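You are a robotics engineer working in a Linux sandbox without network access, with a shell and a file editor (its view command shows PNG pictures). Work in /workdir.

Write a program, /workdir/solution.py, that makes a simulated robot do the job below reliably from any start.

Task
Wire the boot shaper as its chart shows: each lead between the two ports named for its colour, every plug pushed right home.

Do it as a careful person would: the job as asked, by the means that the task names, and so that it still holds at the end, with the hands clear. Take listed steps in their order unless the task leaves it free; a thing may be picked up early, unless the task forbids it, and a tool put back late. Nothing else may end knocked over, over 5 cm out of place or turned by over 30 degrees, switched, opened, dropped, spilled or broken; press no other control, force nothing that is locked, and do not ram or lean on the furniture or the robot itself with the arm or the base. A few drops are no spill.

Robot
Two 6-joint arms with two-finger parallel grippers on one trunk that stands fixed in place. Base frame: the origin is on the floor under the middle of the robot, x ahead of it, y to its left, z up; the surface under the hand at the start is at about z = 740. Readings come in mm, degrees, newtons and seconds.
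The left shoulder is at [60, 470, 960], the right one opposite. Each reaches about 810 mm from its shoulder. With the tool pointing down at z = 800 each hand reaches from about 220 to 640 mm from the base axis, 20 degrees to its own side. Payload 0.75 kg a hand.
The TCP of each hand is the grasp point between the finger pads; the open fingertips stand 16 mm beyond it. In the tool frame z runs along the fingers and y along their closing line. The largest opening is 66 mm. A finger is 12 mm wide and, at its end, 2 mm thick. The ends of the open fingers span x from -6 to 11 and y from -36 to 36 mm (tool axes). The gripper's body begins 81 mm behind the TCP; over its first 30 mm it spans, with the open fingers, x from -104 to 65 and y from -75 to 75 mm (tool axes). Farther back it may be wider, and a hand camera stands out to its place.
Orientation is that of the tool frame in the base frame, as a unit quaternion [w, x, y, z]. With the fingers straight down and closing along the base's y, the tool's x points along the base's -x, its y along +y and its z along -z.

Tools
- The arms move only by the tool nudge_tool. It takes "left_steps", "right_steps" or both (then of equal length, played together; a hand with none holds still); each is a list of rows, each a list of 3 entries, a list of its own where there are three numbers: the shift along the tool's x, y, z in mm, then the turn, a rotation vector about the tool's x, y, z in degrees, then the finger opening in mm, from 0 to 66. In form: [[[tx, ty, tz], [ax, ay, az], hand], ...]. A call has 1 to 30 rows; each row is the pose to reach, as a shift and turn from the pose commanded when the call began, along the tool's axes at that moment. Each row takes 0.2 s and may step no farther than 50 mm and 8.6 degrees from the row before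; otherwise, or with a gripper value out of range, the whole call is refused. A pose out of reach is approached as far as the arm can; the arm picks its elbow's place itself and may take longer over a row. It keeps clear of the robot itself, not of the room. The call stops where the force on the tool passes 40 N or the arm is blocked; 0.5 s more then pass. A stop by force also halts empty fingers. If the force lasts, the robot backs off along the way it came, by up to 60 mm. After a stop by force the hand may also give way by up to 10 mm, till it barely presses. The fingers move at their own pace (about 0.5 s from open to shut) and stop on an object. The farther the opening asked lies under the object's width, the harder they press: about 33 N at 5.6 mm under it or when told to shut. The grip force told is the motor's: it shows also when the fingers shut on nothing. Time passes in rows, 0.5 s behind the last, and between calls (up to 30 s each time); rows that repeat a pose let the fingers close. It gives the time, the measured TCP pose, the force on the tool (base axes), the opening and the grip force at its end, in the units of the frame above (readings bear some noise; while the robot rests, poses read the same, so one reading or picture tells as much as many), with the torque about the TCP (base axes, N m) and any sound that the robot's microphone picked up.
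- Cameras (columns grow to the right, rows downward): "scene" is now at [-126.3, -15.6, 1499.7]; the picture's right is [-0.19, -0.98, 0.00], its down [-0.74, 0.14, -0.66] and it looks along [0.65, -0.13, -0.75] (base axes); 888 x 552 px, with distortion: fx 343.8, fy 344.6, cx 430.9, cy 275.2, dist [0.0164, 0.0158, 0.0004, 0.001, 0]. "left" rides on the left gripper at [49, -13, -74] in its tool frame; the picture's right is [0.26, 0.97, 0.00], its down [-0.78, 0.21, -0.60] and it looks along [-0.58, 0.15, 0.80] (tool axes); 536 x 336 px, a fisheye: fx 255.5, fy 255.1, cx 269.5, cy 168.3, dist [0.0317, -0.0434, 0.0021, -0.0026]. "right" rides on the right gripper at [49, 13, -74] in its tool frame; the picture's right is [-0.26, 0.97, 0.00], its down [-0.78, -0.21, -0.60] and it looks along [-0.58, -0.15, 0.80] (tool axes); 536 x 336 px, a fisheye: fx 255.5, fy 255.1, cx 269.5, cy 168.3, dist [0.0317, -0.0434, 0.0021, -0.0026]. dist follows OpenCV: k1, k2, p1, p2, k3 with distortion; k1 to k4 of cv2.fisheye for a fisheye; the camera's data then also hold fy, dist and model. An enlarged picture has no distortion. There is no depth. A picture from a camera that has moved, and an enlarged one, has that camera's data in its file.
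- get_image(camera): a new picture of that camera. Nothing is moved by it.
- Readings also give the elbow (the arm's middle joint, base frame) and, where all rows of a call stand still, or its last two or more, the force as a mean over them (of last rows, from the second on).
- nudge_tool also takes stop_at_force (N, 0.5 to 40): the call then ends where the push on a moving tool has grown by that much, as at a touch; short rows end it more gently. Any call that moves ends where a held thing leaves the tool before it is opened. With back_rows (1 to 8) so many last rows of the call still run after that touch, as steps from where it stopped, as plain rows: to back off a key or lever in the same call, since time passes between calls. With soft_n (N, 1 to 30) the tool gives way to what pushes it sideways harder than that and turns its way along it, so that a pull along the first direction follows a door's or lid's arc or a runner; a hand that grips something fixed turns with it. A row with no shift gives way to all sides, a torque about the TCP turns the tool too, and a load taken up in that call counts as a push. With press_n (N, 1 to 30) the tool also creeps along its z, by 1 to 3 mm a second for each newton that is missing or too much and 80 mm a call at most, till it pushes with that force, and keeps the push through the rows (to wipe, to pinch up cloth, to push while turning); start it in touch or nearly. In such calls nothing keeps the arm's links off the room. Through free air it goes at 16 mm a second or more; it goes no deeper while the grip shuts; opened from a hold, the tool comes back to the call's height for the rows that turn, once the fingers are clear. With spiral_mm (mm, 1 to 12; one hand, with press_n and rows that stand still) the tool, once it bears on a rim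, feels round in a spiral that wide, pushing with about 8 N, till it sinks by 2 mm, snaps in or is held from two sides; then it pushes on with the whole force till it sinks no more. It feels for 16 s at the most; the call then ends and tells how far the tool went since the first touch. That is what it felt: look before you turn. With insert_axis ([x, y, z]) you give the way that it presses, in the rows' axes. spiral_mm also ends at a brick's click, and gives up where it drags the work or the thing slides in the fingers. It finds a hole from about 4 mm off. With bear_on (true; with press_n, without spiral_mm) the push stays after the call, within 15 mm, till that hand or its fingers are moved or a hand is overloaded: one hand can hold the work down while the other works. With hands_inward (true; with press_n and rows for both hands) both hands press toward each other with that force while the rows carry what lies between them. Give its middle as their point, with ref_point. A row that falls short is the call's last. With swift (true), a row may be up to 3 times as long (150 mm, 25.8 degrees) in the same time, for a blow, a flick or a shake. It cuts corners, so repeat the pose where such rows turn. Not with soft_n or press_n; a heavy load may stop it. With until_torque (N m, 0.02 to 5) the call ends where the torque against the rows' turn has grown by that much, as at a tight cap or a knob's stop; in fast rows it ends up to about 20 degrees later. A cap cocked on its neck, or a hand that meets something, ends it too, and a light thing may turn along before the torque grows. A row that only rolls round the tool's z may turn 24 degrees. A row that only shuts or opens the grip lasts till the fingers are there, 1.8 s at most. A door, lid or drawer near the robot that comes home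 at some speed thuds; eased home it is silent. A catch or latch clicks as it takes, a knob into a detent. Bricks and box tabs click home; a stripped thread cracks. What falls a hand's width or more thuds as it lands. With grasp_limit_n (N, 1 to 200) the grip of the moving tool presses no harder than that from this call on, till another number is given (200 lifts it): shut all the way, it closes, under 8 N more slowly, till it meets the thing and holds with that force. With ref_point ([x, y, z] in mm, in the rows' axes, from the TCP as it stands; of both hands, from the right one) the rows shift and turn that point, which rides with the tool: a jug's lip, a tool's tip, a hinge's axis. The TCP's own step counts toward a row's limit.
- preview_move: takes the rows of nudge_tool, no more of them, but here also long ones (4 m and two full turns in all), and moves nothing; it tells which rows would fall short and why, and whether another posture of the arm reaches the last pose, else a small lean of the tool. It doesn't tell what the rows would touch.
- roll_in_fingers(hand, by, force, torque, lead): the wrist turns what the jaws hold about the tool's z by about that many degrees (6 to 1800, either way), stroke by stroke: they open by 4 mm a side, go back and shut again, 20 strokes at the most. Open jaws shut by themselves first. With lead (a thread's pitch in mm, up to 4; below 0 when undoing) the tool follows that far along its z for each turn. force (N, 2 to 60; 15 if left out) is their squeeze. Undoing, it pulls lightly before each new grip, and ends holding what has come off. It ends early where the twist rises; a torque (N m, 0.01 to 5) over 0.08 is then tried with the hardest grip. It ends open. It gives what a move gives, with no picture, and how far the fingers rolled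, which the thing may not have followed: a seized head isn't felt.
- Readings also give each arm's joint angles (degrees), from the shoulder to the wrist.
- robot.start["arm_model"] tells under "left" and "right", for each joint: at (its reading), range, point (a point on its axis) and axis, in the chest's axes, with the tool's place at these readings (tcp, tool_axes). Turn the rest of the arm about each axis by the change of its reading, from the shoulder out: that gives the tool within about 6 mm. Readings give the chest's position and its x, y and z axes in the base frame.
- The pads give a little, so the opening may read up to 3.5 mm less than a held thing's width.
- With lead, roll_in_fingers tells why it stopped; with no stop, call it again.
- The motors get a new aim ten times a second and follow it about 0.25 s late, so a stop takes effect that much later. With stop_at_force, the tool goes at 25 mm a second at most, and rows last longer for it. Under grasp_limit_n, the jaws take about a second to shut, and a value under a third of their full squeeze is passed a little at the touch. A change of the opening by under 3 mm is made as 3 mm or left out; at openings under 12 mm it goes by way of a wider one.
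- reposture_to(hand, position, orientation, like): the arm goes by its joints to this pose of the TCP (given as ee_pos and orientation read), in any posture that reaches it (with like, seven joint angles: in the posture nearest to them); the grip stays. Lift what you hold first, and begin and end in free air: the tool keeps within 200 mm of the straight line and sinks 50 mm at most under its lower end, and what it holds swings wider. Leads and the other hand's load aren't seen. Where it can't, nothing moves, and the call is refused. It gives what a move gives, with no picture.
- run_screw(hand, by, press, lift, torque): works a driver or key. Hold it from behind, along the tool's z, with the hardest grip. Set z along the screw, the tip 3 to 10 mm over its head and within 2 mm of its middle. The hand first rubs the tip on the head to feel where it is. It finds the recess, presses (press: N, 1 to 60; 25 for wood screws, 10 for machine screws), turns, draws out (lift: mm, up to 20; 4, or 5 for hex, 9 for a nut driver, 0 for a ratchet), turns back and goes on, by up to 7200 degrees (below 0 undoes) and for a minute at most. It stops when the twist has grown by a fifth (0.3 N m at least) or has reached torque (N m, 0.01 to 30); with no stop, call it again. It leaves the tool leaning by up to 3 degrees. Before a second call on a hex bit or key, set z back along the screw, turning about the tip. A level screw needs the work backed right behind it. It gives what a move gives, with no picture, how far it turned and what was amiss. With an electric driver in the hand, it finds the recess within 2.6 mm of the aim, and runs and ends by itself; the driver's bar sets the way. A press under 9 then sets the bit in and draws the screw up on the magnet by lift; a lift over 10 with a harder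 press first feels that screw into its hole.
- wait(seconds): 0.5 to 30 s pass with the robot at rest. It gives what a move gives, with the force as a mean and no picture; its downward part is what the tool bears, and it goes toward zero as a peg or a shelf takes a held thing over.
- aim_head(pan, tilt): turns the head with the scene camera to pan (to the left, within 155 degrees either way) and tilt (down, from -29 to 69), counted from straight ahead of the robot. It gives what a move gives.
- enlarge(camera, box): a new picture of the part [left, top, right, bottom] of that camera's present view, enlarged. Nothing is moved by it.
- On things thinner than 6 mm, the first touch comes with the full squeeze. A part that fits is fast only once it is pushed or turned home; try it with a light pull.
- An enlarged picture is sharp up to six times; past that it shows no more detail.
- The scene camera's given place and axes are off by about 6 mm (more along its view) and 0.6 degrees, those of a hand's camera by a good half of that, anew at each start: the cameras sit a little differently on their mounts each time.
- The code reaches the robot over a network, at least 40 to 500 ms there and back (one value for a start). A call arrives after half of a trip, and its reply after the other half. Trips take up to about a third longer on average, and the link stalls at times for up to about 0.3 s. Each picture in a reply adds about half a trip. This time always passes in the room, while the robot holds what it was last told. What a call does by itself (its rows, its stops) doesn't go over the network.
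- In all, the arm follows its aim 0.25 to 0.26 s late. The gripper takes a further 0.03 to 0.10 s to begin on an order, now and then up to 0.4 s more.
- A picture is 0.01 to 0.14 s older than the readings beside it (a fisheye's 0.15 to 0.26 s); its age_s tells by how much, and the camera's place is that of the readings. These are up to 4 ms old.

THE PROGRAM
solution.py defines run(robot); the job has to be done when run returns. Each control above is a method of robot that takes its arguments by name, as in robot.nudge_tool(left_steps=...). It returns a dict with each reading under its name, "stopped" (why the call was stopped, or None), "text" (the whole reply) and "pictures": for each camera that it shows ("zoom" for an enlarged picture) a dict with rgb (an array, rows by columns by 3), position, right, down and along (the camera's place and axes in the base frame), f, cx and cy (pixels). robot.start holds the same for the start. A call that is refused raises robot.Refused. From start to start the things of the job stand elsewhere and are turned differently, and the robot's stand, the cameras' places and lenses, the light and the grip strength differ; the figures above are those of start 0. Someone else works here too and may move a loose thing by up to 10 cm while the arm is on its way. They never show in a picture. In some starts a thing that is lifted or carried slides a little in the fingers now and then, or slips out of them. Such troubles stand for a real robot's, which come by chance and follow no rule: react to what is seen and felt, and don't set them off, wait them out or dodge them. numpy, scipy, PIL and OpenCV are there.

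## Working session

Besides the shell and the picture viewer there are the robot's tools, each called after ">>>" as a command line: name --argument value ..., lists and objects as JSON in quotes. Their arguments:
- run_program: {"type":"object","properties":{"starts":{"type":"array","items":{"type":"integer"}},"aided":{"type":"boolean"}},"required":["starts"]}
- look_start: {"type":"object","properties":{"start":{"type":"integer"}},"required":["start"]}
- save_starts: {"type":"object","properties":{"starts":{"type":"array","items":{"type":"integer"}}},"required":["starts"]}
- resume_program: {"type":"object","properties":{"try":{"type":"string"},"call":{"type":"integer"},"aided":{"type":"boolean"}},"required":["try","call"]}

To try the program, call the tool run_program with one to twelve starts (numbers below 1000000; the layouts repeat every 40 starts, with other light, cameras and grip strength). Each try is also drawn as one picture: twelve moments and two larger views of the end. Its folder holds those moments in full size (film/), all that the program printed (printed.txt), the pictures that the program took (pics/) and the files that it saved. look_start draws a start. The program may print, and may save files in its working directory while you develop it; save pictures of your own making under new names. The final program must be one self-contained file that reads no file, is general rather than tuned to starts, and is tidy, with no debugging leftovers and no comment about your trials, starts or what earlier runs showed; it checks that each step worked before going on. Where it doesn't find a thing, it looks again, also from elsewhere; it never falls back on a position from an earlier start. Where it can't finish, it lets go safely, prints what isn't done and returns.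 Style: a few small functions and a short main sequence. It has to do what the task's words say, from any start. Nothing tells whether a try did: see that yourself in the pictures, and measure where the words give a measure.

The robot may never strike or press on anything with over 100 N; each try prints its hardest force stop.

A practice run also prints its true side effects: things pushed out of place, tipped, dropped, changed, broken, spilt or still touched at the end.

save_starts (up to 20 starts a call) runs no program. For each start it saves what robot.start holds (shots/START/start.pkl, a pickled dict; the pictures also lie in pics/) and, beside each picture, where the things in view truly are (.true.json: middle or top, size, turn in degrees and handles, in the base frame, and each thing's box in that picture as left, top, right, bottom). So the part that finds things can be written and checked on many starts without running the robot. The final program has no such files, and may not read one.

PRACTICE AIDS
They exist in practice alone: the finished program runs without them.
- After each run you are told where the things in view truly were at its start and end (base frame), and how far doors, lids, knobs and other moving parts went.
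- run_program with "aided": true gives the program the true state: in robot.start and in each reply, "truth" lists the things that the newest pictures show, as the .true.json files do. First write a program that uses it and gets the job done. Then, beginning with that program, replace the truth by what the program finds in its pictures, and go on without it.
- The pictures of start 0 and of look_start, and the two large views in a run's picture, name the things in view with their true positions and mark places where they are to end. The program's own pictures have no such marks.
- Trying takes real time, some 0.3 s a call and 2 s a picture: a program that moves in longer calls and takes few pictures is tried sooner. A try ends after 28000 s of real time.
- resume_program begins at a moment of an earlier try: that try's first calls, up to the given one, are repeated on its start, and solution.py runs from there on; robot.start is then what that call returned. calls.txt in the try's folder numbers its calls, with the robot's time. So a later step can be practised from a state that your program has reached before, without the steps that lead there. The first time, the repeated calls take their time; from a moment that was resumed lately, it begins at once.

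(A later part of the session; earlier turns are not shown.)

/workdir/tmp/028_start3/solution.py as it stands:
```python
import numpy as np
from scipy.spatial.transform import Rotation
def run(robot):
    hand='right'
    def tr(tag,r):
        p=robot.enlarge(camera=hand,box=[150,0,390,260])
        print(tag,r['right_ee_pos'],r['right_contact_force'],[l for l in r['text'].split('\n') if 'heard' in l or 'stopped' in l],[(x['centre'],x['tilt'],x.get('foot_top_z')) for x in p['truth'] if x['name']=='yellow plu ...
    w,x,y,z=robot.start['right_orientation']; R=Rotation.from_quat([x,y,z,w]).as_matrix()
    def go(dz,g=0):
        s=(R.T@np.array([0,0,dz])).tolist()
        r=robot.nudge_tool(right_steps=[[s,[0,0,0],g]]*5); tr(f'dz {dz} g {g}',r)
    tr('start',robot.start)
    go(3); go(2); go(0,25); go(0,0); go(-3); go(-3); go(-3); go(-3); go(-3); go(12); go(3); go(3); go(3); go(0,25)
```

View /workdir/tmp/s.png

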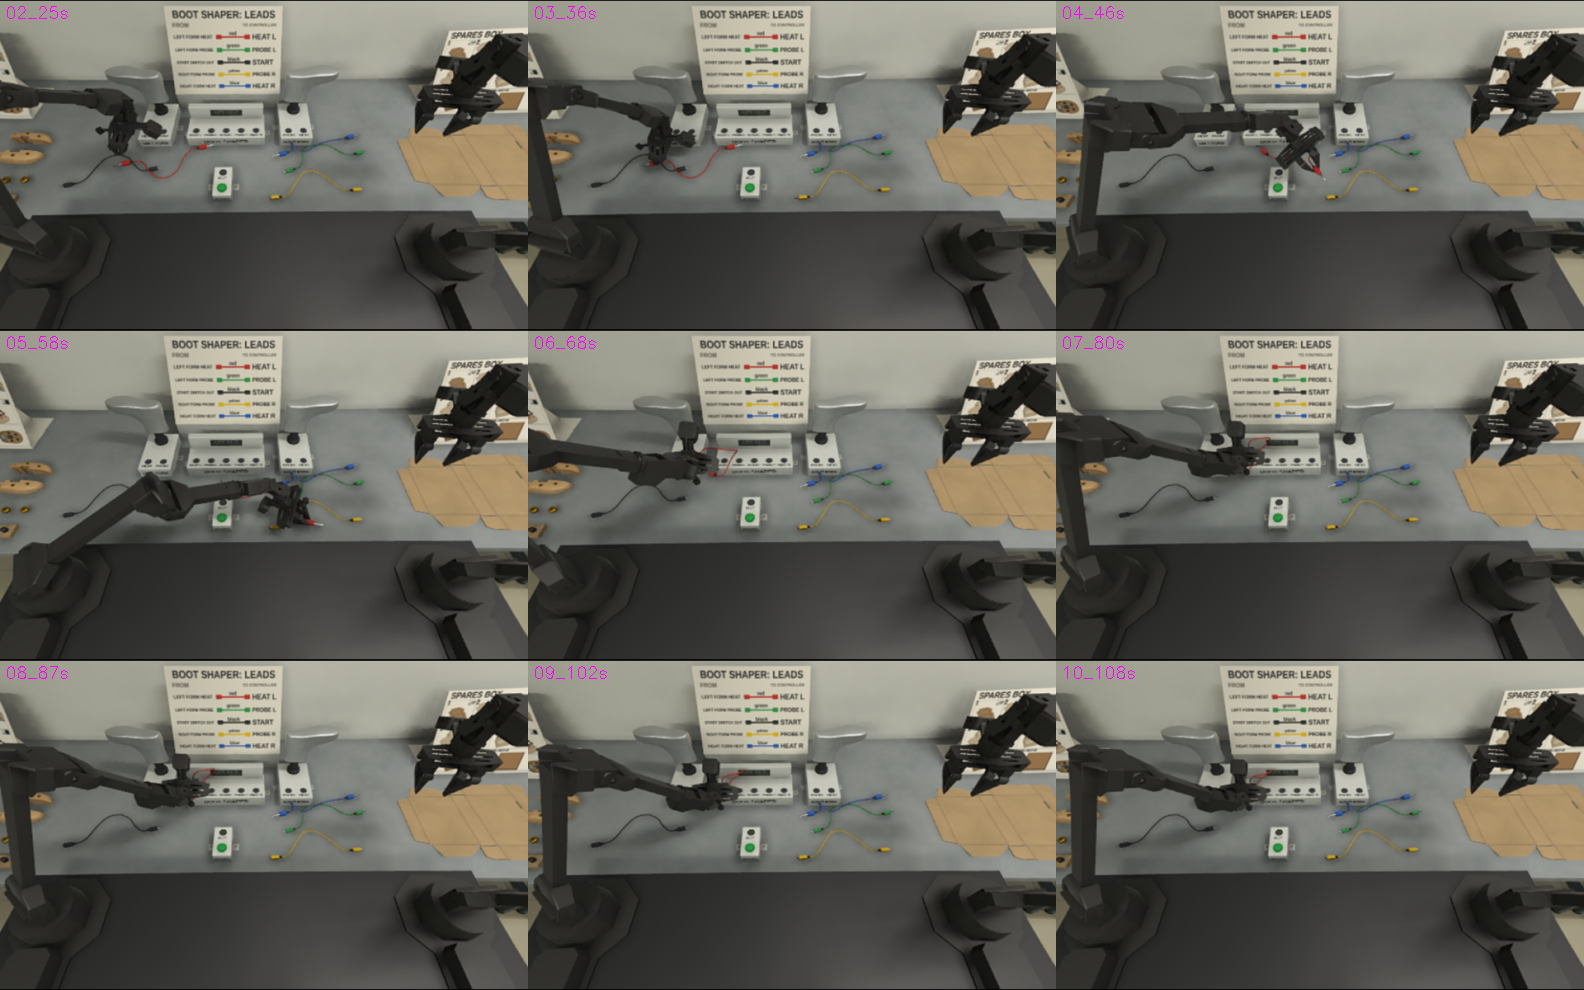

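```bash
cd /workdir && ls && cat build.sh && wc -l src/*
```

```text
build.sh
dev
mk.sh
mont.py
pics
runs
shots
solution.py
src
start0
stats.py
tmp
#!/bin/bash
# ./build.sh        -> clean solution.py ;  ./build.sh log [extra files] -> with dev logging
cd /workdir
if [ "$1" = log ]; then shift; cat src/*.py dev/log.py "$@" > solution.py; else cat src/*.py > solution.py; fi
python -c "import ast;ast.parse(open('solution.py').read())" && wc -l solution.py
  113 src/10_geometry.py
  169 src/20_fit.py
  178 src/30_seeing.py
  188 src/40_arm.py
  230 src/50_cell.py
  319 src/60_plan.py
  330 src/70_act.py
  138 src/90_main.py
 1665 total
```

```bash
cd /workdir && cat src/10* src/20* src/30*
```

```text
"""Wires the boot shaper: five leads, ten plugs, each pushed home in the port that the chart names.

Lengths are in mm. The rig's frame has its origin on the bench under the controller's START port.
A plug's frame has its origin in the middle of its body, x along the pin and z out of its upper face.
"""
from collections import Counter, namedtuple
from functools import cache, cached_property
from itertools import pairwise, product

import cv2
import numpy as np
from scipy import ndimage
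from scipy.spatial.transform import Rotation

BENCH = 740.0
DECK = 43.0
UP = np.array([0.0, 0.0, 1.0])
HANDS = ("left", "right")

PORTS = {"LEFT FORM HEAT": (-3, 293), "LEFT FORM PROBE": (-3, 237), "HEAT L": (0, 113), "PROBE L": (0, 56.5),
         "START": (0, 0), "PROBE R": (0, -56.5), "HEAT R": (0, -113), "RIGHT FORM PROBE": (-3, -237),
         "RIGHT FORM HEAT": (-3, -293), "START SWITCH OUT": (-190, 0)}
CHART = {"red": ("LEFT FORM HEAT", "HEAT L"), "blue": ("RIGHT FORM HEAT", "HEAT R"),
         "yellow": ("RIGHT FORM PROBE", "PROBE R"), "green": ("LEFT FORM PROBE", "PROBE L"),
         "black": ("START SWITCH OUT", "START")}
SPANNED = {"red": "LEFT FORM PROBE", "green": "HEAT L", "blue": "RIGHT FORM PROBE", "yellow": "HEAT R"}
WIDTH = {"red": 15.0, "blue": 15.0, "green": 12.0, "yellow": 12.0, "black": 12.0}
PIN = {"red": 30.0, "blue": 30.0, "green": 14.0, "yellow": 14.0, "black": 14.0}
HALF_BODY = 14.0
DISC_RADIUS = 12.5

# The rig's solid parts as (x from, x to, y from, y to, height): controller, its display, the chart, the switch and
# its button; then on either side a form's base, its boot, the end of the bench where other things are kept, and
# the tabs by which the boxes are screwed down.
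SOLIDS = [(-37, 85, -145, 145, 41), (60, 90, -145, 145, 90), (165, 300, -215, 215, 330), (-280, -169, -30, 30, 41),
          (-266, -224, -21, 21, 68)]
SOLIDS += [(x0, x1, *sorted((side * y0, side * y1)), top) for side in (-1, 1)
           for x0, x1, y0, y1, top in ((-41, 149, 204, 325, 41), (62, 155, 205, 420, 245), (-400, 300, 600, 900, 130),
                                       (10, 37, 145, 172, 6), (42, 67, 186, 355, 6), (-243, -218, 30, 54, 6))]
BUTTON = (-245, 0, 62)
PLATFORM_EDGE, PLATFORM_TOP = 190.0, 845.0


# ---------------------------------------------------------------- geometry

def unit(v):
    return np.asarray(v, float) / max(np.linalg.norm(v), 1e-9)


def turn(vector):
    """Rotation matrix of a rotation vector in degrees."""
    return Rotation.from_rotvec(np.asarray(vector, float), degrees=True).as_matrix()


def about(axis, degrees):
    """Rotation matrix of a turn about x, y or z."""
    c, s, R = np.cos(np.radians(degrees)), np.sin(np.radians(degrees)), np.eye(3)
    i, j = (axis + 1) % 3, (axis + 2) % 3
    R[i, i], R[i, j], R[j, i], R[j, j] = c, -s, s, c
    return R


def turn_vector(R):
    return Rotation.from_matrix(R).as_rotvec(degrees=True)


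def angle(a, b):
    return np.degrees(np.arccos(np.clip(unit(a) @ unit(b), -1, 1)))


def distance(a, b):
    """On the level."""
    return np.hypot(*(a - b)[:2])


def heading(degrees):
    return np.array([np.cos(np.radians(degrees)), np.sin(np.radians(degrees)), 0.0])


def axes(x, z):
    """The frame with this x axis whose z axis comes nearest to z."""
    x = unit(x)
    y = unit(np.cross(z, x))
    return np.column_stack([x, y, np.cross(x, y)])


class Pose:
    def __init__(self, p=(0, 0, 0), R=np.eye(3)):
        self.p, self.R = np.array(p, float), np.array(R, float)

    def __call__(self, points):
        return self.p + np.asarray(points, float) @ self.R.T

    def __matmul__(self, other):
        return Pose(self(other.p), self.R @ other.R)

    @property
    def inv(self):
        return Pose(-self.p @ self.R, self.R.T)

    def shifted(self, by):
        return Pose(self.p + by, self.R)


def level(pose):
    """The pose of a plug laid flat."""
    return Pose(pose.p, axes(pose.R[:, 0] * [1, 1, 0], UP))


def clearance(points, boxes):
    """How far each point stays outside all boxes, which are given as pairs of corners."""
    points = np.asarray(points)[..., None, :]
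    return np.maximum(boxes[:, 0] - points, points - boxes[:, 1]).max(-1).min(-1)


# ---------------------------------------------------------------- pictures and outline fitting

class View:
    """A picture with its camera. Most of what it shows is grey, which tells its colour cast."""

    def __init__(self, picture, shift=0.0):
        u, _, v = np.linalg.svd(np.column_stack([picture["right"], picture["down"], picture["along"]]))
        self.pose = Pose(picture["position"], u @ v).shifted(shift)
        self.rgb = np.asarray(picture["rgb"], np.float32)
        self.rgb = self.rgb / np.median((self.rgb + 1) / (self.rgb + 1).mean(2, keepdims=True), (0, 1))
        self.f = np.array([picture["f"], picture.get("fy", picture["f"])])
        self.centre = np.array([picture["cx"], picture["cy"]])
        self.dist = np.asarray(picture.get("dist", np.zeros(5)), float)
        self.fisheye = picture.get("model") == "fisheye"

    def project(self, points):
        c = self.pose.inv(points)
        k = self.dist
        if self.fisheye:
            r = np.hypot(c[..., 0], c[..., 1]) + 1e-9
            a = np.minimum(np.arctan2(r, c[..., 2]), 1.5)
            xy = c[..., :2] * (a * np.polyval(np.r_[k[3::-1], 1], a * a) / r)[..., None]
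        else:
            xy = c[..., :2] / np.maximum(c[..., 2:], 1e-3)
            x, y = xy[..., 0], xy[..., 1]
            r2 = x * x + y * y
            tangential = np.stack([2 * k[2] * x * y + k[3] * (r2 + 2 * x * x),
                                   2 * k[3] * x * y + k[2] * (r2 + 2 * y * y)], -1)
            xy = xy * np.polyval([k[4], k[1], k[0], 1], r2)[..., None] + tangential
        return xy * self.f + self.centre

    def shows(self, uv, margin=1):
        size = np.array(self.rgb.shape[1::-1])
        return np.all((uv >= margin) & (uv <= size - 1 - margin), -1)

    def sample(self, uv):
        u, v = np.moveaxis(np.clip(uv, -10, 5000).astype(np.float32), -1, 0)
        return cv2.remap(self.rgb, u, v, cv2.INTER_CUBIC, borderMode=cv2.BORDER_REPLICATE).clip(0, 255)


def tint(rgb, colour):
    """How much of this colour the pixels have, in grey levels."""
    r, g, b = np.moveaxis(rgb, -1, 0)
    return {"red": r - np.maximum(g, b) - np.maximum(g - b, 0), "green": g - np.maximum(r, b),
            "blue": b - np.maximum(r, g), "yellow": np.minimum(r, g) - b, "black": -(r + g + b) / 3}[colour]


def lathe(*profile):
    a = np.linspace(0, 2 * np.pi, 32, endpoint=False)
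    return np.array([(x, r * np.cos(t), r * np.sin(t)) for x, r in profile for t in a])


def plug_shape(colour):
    """Convex parts of a plug, each with the colour that tells it from its ground (None for metal)."""
    corner, half, tip = 2.5, WIDTH[colour] / 2, HALF_BODY + PIN[colour]
    ball = np.array([unit(v) for v in product((0, 0.3, 0.6, 1), repeat=3) if max(v) == 1]) * corner
    body = np.vstack([(ball + np.array([HALF_BODY, half, half]) - corner) * s for s in product((-1, 1), repeat=3)])
    radius, blunt = (3.15, 1.7) if PIN[colour] > 20 else (1.7, 0.7)
    return [(body, colour), (lathe((HALF_BODY, radius), (tip - 2, radius), (tip, blunt)), None),
            (lathe((-HALF_BODY, 4.0), (-HALF_BODY - 10, 2.6)), "black")]


def finger_shape(gap, length=30.0):
    """The last stretch of both fingers in the tool's frame."""
    wedge = [(3.2 + s * (5.1 + flare * d), gap / 2 + y + swell * d, 16 - d) for s in (-1, 1) for d in (0, length)
             for y, flare, swell in ((0.0, 0.31, 0.07), (3.3, 0.18, 0.5))]
    return [(np.array(wedge) * [1, s, 1], "black") for s in (-1, 1)]


DISC = [(lathe((0, DISC_RADIUS), (0, DISC_RADIUS))[:32] @ turn([0, 90, 0]).T, "black")]


def hull(view, points):
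    uv = view.project(points).astype(np.float32)
    order = cv2.convexHull(uv, clockwise=False, returnPoints=False).ravel()
    return order, uv[order]


def outside(polygon, uv, margin):
    return cv2.pointPolygonTest(polygon, (float(uv[0]), float(uv[1])), True) < -margin


def part_mean(values, parts, k):
    return values[parts == k].sum() / max((parts == k).sum(), 1)


def outline(view, shape, pose, hiding=()):
    """Points on the shape's visible outline (shape's frame), their normals in the picture and their parts."""
    hulls = [hull(view, pose(part)) for part, _ in shape]
    covers = [uv for _, uv in hulls] + [hull(view, part)[1] for part in hiding]
    rows = []
    for k, (order, uv) in enumerate(hulls):
        corners = shape[k][0][np.r_[order, order[0]]]
        sides = np.roll(uv, -1, 0) - uv
        length = np.linalg.norm(sides, axis=1) + 1e-9
        ends = np.r_[0, np.cumsum(length)]
        for s in np.linspace(0, ends[-1], 110, endpoint=False):
            i = np.searchsorted(ends, s, side="right") - 1
            t = (s - ends[i]) / length[i]
            if all(outside(cover, uv[i] + t * sides[i], 1.5) for j, cover in enumerate(covers) if j != k):
                point = corners[i] + t * (corners[i + 1] - corners[i])
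                rows.append(np.r_[point, sides[i, ::-1] * [1, -1] / length[i], k])
    rows = np.array(rows).reshape(-1, 6)
    rows = rows[view.shows(view.project(pose(rows[:, :3])), 3)]
    return rows[:, :3], rows[:, 3:5], rows[:, 5].astype(int)


def edge_profiles(view, uv, normals, colours, offsets):
    """Edge strength, 0 to 1, along each normal. Where there is no colour to go by, soft edges are taken for shadows."""
    along = normals[:, ::-1] * [1, -1]
    line = uv[:, None] + offsets[:, None] * normals[:, None]
    rgb = sum(view.sample(line + s * along[:, None]) for s in (-1.5, 0, 1.5)) / 3
    slope = np.zeros(line.shape[:2])
    for colour in set(colours):
        rows = np.array([c == colour for c in colours])
        fall = -ndimage.gaussian_filter1d(tint(rgb[rows], colour or "black"), 1.6, axis=1, order=1)
        edge = np.maximum(fall, -{None: 1, "black": 0.6}.get(colour, 0) * fall)
        slope[rows] = 0.55 * (edge - ndimage.grey_opening(edge, (1, 11))) if colour in (None, "black") else edge
    slope /= ndimage.gaussian_filter1d(rgb.max(2), 4, axis=1) + 25
    return slope / (ndimage.maximum_filter1d(slope, 9, axis=1) + 0.008)


def moved(pose, step):
    return pose @ Pose(step[:3], turn(step[3:]))


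def fit(view, shape, guess, spread, hiding=(), keep=None):
    """Moves the shape, within about spread (shifts and turns in its frame), onto the picture's edges.

    Returns its pose and, for each part, the share of its outline that lies on an edge.
    """
    spread = np.asarray(spread, float)
    state, shares = np.zeros(6), np.zeros(len(shape))
    random = np.random.default_rng(0)
    for starts, reach, blurs in ((150, 70, (8, 5, 3, 2, 1.2)), (20, 16, (3, 2, 1.2)), (1, 8, (1.2, 0.8))):
        pose = moved(guess, state * spread)
        points, normals, parts = outline(view, shape, pose, hiding)
        if keep is not None:
            kept = keep(points)
            points, normals, parts = points[kept], normals[kept], parts[kept]
        if len(points) < 12:
            return guess, np.zeros(len(shape))
        uv = view.project(pose(points))
        nudged = (view.project(moved(guess, (state + 0.01 * e) * spread)(points)) for e in np.eye(6))
        J = np.column_stack([((other - uv) * normals).sum(1) * 100 for other in nudged])
        offsets = np.arange(-reach, reach + 0.1, 0.5)
        edges = edge_profiles(view, uv, normals, [shape[k][1] for k in parts], offsets)
        index = np.arange(len(points))
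        steps = random.normal(size=(starts, 6)) * random.random((starts, 1)) * (1.3 if reach > 20 else 0.2)
        steps[0] = 0

        def cell(steps):
            return np.clip(np.round((steps @ J.T + reach) * 2).astype(int), 0, len(offsets) - 1)

        for blur in blurs:
            mass = ndimage.gaussian_filter1d(edges ** 3, 2 * blur, axis=1, mode="constant") + 1e-6
            aim = ndimage.gaussian_filter1d(edges ** 3 * offsets, 2 * blur, axis=1, mode="constant") / mass
            for _ in range(5):
                at = cell(steps)
                weight = mass[index, at] / blur
                normal = np.einsum("sk,ki,kj->sij", weight, J, J, optimize=True) + np.eye(6)
                steps = np.linalg.solve(normal, ((weight * aim[index, at]) @ J - state)[..., None])[..., 0]
        found = ndimage.maximum_filter1d(edges, 3, axis=1)[index, cell(steps)]
        best = np.argmax((found ** 2).sum(1) - 1.5 * ((state + steps) ** 2).sum(1))
        state = state + steps[best]
        shares = np.array([part_mean(found[best] > 0.5, parts, k) for k in range(len(shape))])
    return moved(guess, state * spread), shares


# ---------------------------------------------------------------- finding the rig, the plugs and the cables

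WEIGHTS = np.array([2, 1, 1])


def match_rig(view, guess, spread, ports, samples=20000):
    """Searches round guess for the rig's pose that lays these ports on dark discs.

    Returns the pose and each disc's contrast. The search turns the rig about the first port.
    """
    grey = np.log(ndimage.gaussian_filter(view.rgb.mean(2), 0.7) + 8)
    middles = np.array([(*PORTS[name], DECK) for name in ports])
    probes = np.array([radius * heading(a) for radius in (8, 17) for a in range(0, 360, 60)])
    points = (middles[:, None] - middles[0] + probes).reshape(-1, 3)
    pivot, random = guess @ Pose(middles[0]), np.random.default_rng(0)
    states = random.normal(size=(samples, 6))
    for stir in (0.15, 0.08, 0.04, 0.02, 0.0):
        steps = states * spread
        uv = view.project(pivot(steps[:, None, :3] + points @ turn(steps[:, 3:]).transpose(0, 2, 1)))
        seen = ndimage.map_coordinates(grey, [uv[..., 1], uv[..., 0]], order=1, mode="nearest")
        inner, outer = np.moveaxis(np.sort(seen.reshape(len(states), -1, 2, 6)), 2, 0)
        contrast = (outer[..., 1:4].mean(-1) - inner[..., 3:].mean(-1)) * (outer[..., 1] > inner[..., 4])
        contrast *= view.shows(uv).reshape(len(states), -1, 12).all(-1)
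        best = np.argsort(0.02 * (states ** 2).sum(1) - np.tanh(2 * contrast).sum(1))[:100]
        found = moved(pivot, steps[best[0]]) @ Pose(-middles[0]), contrast[best[0]]
        states = np.vstack([states[best], np.repeat(states[best], 30, 0) + stir * random.normal(size=(3000, 6))])
    return found


def strength(rgb, colour):
    """How plainly each pixel has this colour, whatever the light."""
    top = rgb.max(-1) + 20
    return -0.6 * np.log(top) - np.ptp(rgb, axis=-1) / top if colour == "black" else tint(rgb, colour) / top


def colour_count(view, points, colour):
    """How many of these points the picture shows in this colour."""
    return (strength(view.sample(view.project(points).reshape(1, -1, 2)), colour) > 0.15).sum()


def rings(*radii):
    """Points round the middle of a port, at the height of a cable that lies there."""
    return np.array([radius * heading(a) + 2 * UP for radius in radii for a in range(0, 360, 10)])


def plane(low, high, z):
    """A level grid of points, a millimetre apart, with x down its rows."""
    x, y = np.meshgrid(np.arange(low[0], high[0]), np.arange(low[1], high[1]), indexing="ij")
    return np.dstack([x, y, np.full(x.shape, z)])


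def top_view(view, grid):
    return ndimage.gaussian_filter(view.sample(view.project(grid)), (1, 1, 0))


def spot_plugs(view, colour, grid):
    """Scores and poses of what looks like a plug of this colour lying in the grid's plane, the likeliest first."""
    rgb = top_view(view, grid)
    paint, dark = strength(rgb, colour), strength(rgb, "black")
    paint = np.maximum(paint - np.median(paint), 0)
    if colour == "black":
        paint = np.clip(3 * paint - 0.25, 0, 0.7)
    core = cv2.erode(paint, cv2.getStructuringElement(cv2.MORPH_ELLIPSE, (8, 8)))
    core = ndimage.gaussian_filter(core - ndimage.grey_opening(core, 27), 2.5)
    peaks = np.argwhere((core == ndimage.maximum_filter(core, 15)) & (core > 0.06))
    shifts = np.array(list(product(range(-6, 7, 2), repeat=2)))
    turns = np.array([turn(UP * a)[:2, :2].T for a in range(0, 360, 6)])
    flank, spots = WIDTH[colour] / 2 + 7, []

    def probe(image, xs, ys):
        at = (peak + shifts)[:, None, None] + np.array(list(product(xs, ys)), float) @ turns
        return ndimage.map_coordinates(image, np.moveaxis(at, -1, 0), order=1, mode="nearest")

    for peak in peaks:
        body = probe(paint, (-10, -4, 4, 10), (-3.5, 0, 3.5))
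        sides = [np.median(probe(paint, (-12, 0, 12), (s * flank,)), -1) for s in (-1, 1)]
        ground = (sides[0] + sides[1] + probe(paint, (21,), (-5, 5)).mean(-1)) / 3
        relief = probe(dark, (-18, -21), (0,)).mean(-1) - probe(dark, (18, 21), (-2, 2)).mean(-1)
        cable = probe(paint, (-29,), (-4, -2, 0, 2, 4)).max(-1) - probe(paint, (31,), (-4, -2, 0, 2, 4)).max(-1)
        score = ((body.mean(-1) + body.min(-1)) / 2 - ground) * (1 + np.clip(relief, -0.3, 0.3) + cable)
        i, j = np.unravel_index(score.argmax(), score.shape)
        spots.append((score[i, j], Pose(grid[0, 0] + (*(peak + shifts[i]), 0), turn(UP * 6 * j))))
    spots = sorted((spot for spot in spots if spot[0] > 0.15), key=lambda spot: -spot[0])
    return [(score, pose) for k, (score, pose) in enumerate(spots)
            if all(distance(pose.p, other.p) > (30 if score < 0.6 * better else 16) for better, other in spots[:k])]


def seek(view, shape, guesses, hiding, radius):
    """Slides the shape's outline at each guess over the picture; returns the poses that match, the best first."""
    rgb = cv2.pyrDown(view.rgb)
    clear = np.ones(rgb.shape[:2], np.float32)
    for part in hiding:
        cv2.fillConvexPoly(clear, (hull(view, part)[1] / 2).astype(np.int32), 0)
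    fields = []
    for _, colour in shape:
        paint = strength(rgb, colour or "black")
        paint = paint - ndimage.gaussian_filter(paint, 3)
        fall = -ndimage.gaussian_filter(paint, 1, (0, 1)) - 1j * ndimage.gaussian_filter(paint, 1, (1, 0))
        fall *= cv2.erode(clear, np.ones((5, 5))) / (np.abs(fall) + 0.02)
        fields.append(np.pad(fall if colour else fall ** 2, radius))
    found = []
    for guess in guesses:
        points, normals, parts = outline(view, shape, guess)
        score = np.zeros((2 * radius + 1, 2 * radius + 1))
        for (u, v), normal, k in zip((view.project(guess(points)) / 2).astype(int), normals @ (1, -1j), parts):
            window = fields[k][v:v + 2 * radius + 1, u:u + 2 * radius + 1]
            score += (window * normal).real if shape[k][1] else 0.7 * (window * normal ** 2).real
        shift = 2 * (np.array(np.unravel_index(score.argmax(), score.shape))[::-1] - radius)
        depth = view.pose.inv(guess.p)[2]
        found.append((score.max(), guess.shifted(view.pose.R[:, :2] @ (shift * depth / view.f))))
    return [pose for _, pose in sorted(found, key=lambda match: -match[0])]


def likeness(view, colour, pose, hiding=()):
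    """How well the body and the strain relief stand out, and how plainly the cable leaves at the back."""
    points, normals, parts = outline(view, plug_shape(colour), pose, hiding)
    step = 1.2 * view.f[0] / np.linalg.norm(pose.p - view.pose.p)
    if (parts == 0).sum() < 20:
        return np.zeros(3)
    rgb = view.sample(view.project(pose(points))[:, None] + step * np.array([[-1], [1]]) * normals[:, None])
    body, relief = (part_mean(np.tanh(np.maximum(-np.diff(strength(rgb, name)), 0) / 0.12), parts, k)
                    for k, name in ((0, colour), (2, "black")))
    probes = np.array([(19, 0, 1), (21, 0, 1), (23, 0, 1), *((32, y, 0) for y in range(-4, 5, 2))])
    ends = view.sample(view.project(pose([probes * (-1, 1, 1), probes])))
    back, front = strength(ends[:, :3], "black").mean(1) + strength(ends[:, 3:], colour).max(1)
    return np.array([body, relief, np.tanh((back - front) / 0.5)])


def sight(view, colour, guesses, hiding=(), spread=None):
    """The pose and likeness of the plug that the picture shows round about one of the guesses.

    With a spread it is looked for farther afield, and its pose is fitted.
    """
    shape = plug_shape(colour)
    starts = seek(view, shape, guesses, hiding, 45 if spread else 22)
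    fits = [fit(view, shape, start, spread, hiding) for start in starts[:4]] if spread else product(starts, [0])
    rated = [(pose, likeness(view, colour, pose, hiding), shares) for pose, shares in fits]
    return max(rated, key=lambda found: (found[1] + found[2]) @ WEIGHTS)[:2]


def swung(pose):
    """The pose of a plug on the bench, turned a little either way."""
    return [Pose(pose.p, about(2, yaw) @ pose.R) for yaw in range(-18, 19, 6)]


def cable_maps(rgb, bare, least_black):
    """For each colour, a top view with the stretches of its cable numbered. Black counts on the bare bench only."""
    paints = np.array([strength(rgb, colour) for colour in CHART])
    paints = np.maximum(paints - np.median(paints, (1, 2), keepdims=True), 0)
    maps = {}
    for colour, paint in zip(CHART, paints):
        ridge = paint - ndimage.grey_opening(paint, 11)
        cable = (ridge > 0.11) & (paint == paints.max(0)) & (paint > 0.55 * ndimage.maximum_filter(paints.max(0), 7))
        cable &= bare if colour == "black" else paint > 0.66 * ndimage.maximum_filter(paint * cable, 15)
        stretches = ndimage.label(cable, np.ones((3, 3)))[0]
        sizes = np.bincount(stretches.ravel())[stretches]
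        maps[colour] = np.where(sizes > (least_black if colour == "black" else 60), stretches, 0)
    return maps


def lies_over(upper, lower):
    """Whether one cable runs through a break in the other."""
    broken = ndimage.maximum_filter(lower, 19) > ndimage.minimum_filter(np.where(lower, lower, lower.max()), 19)
    return (broken & (upper > 0)).sum() > 20


def cable_poses(points):
    """Poses along the fairly straight parts of a cable, which is given as points."""
    poses = []
    for point in points[::7]:
        near = points[np.linalg.norm(points - point, axis=1) < 12]
        if len(near) > 40 and all(np.linalg.norm(point - pose.p) > 10 for pose in poses):
            variances, ways = np.linalg.eigh(np.cov(near.T))
            if variances[2] > 9 * variances[1]:
                poses.append(Pose(near.mean(0), axes(ways[:, 2], UP)))
    return poses
```

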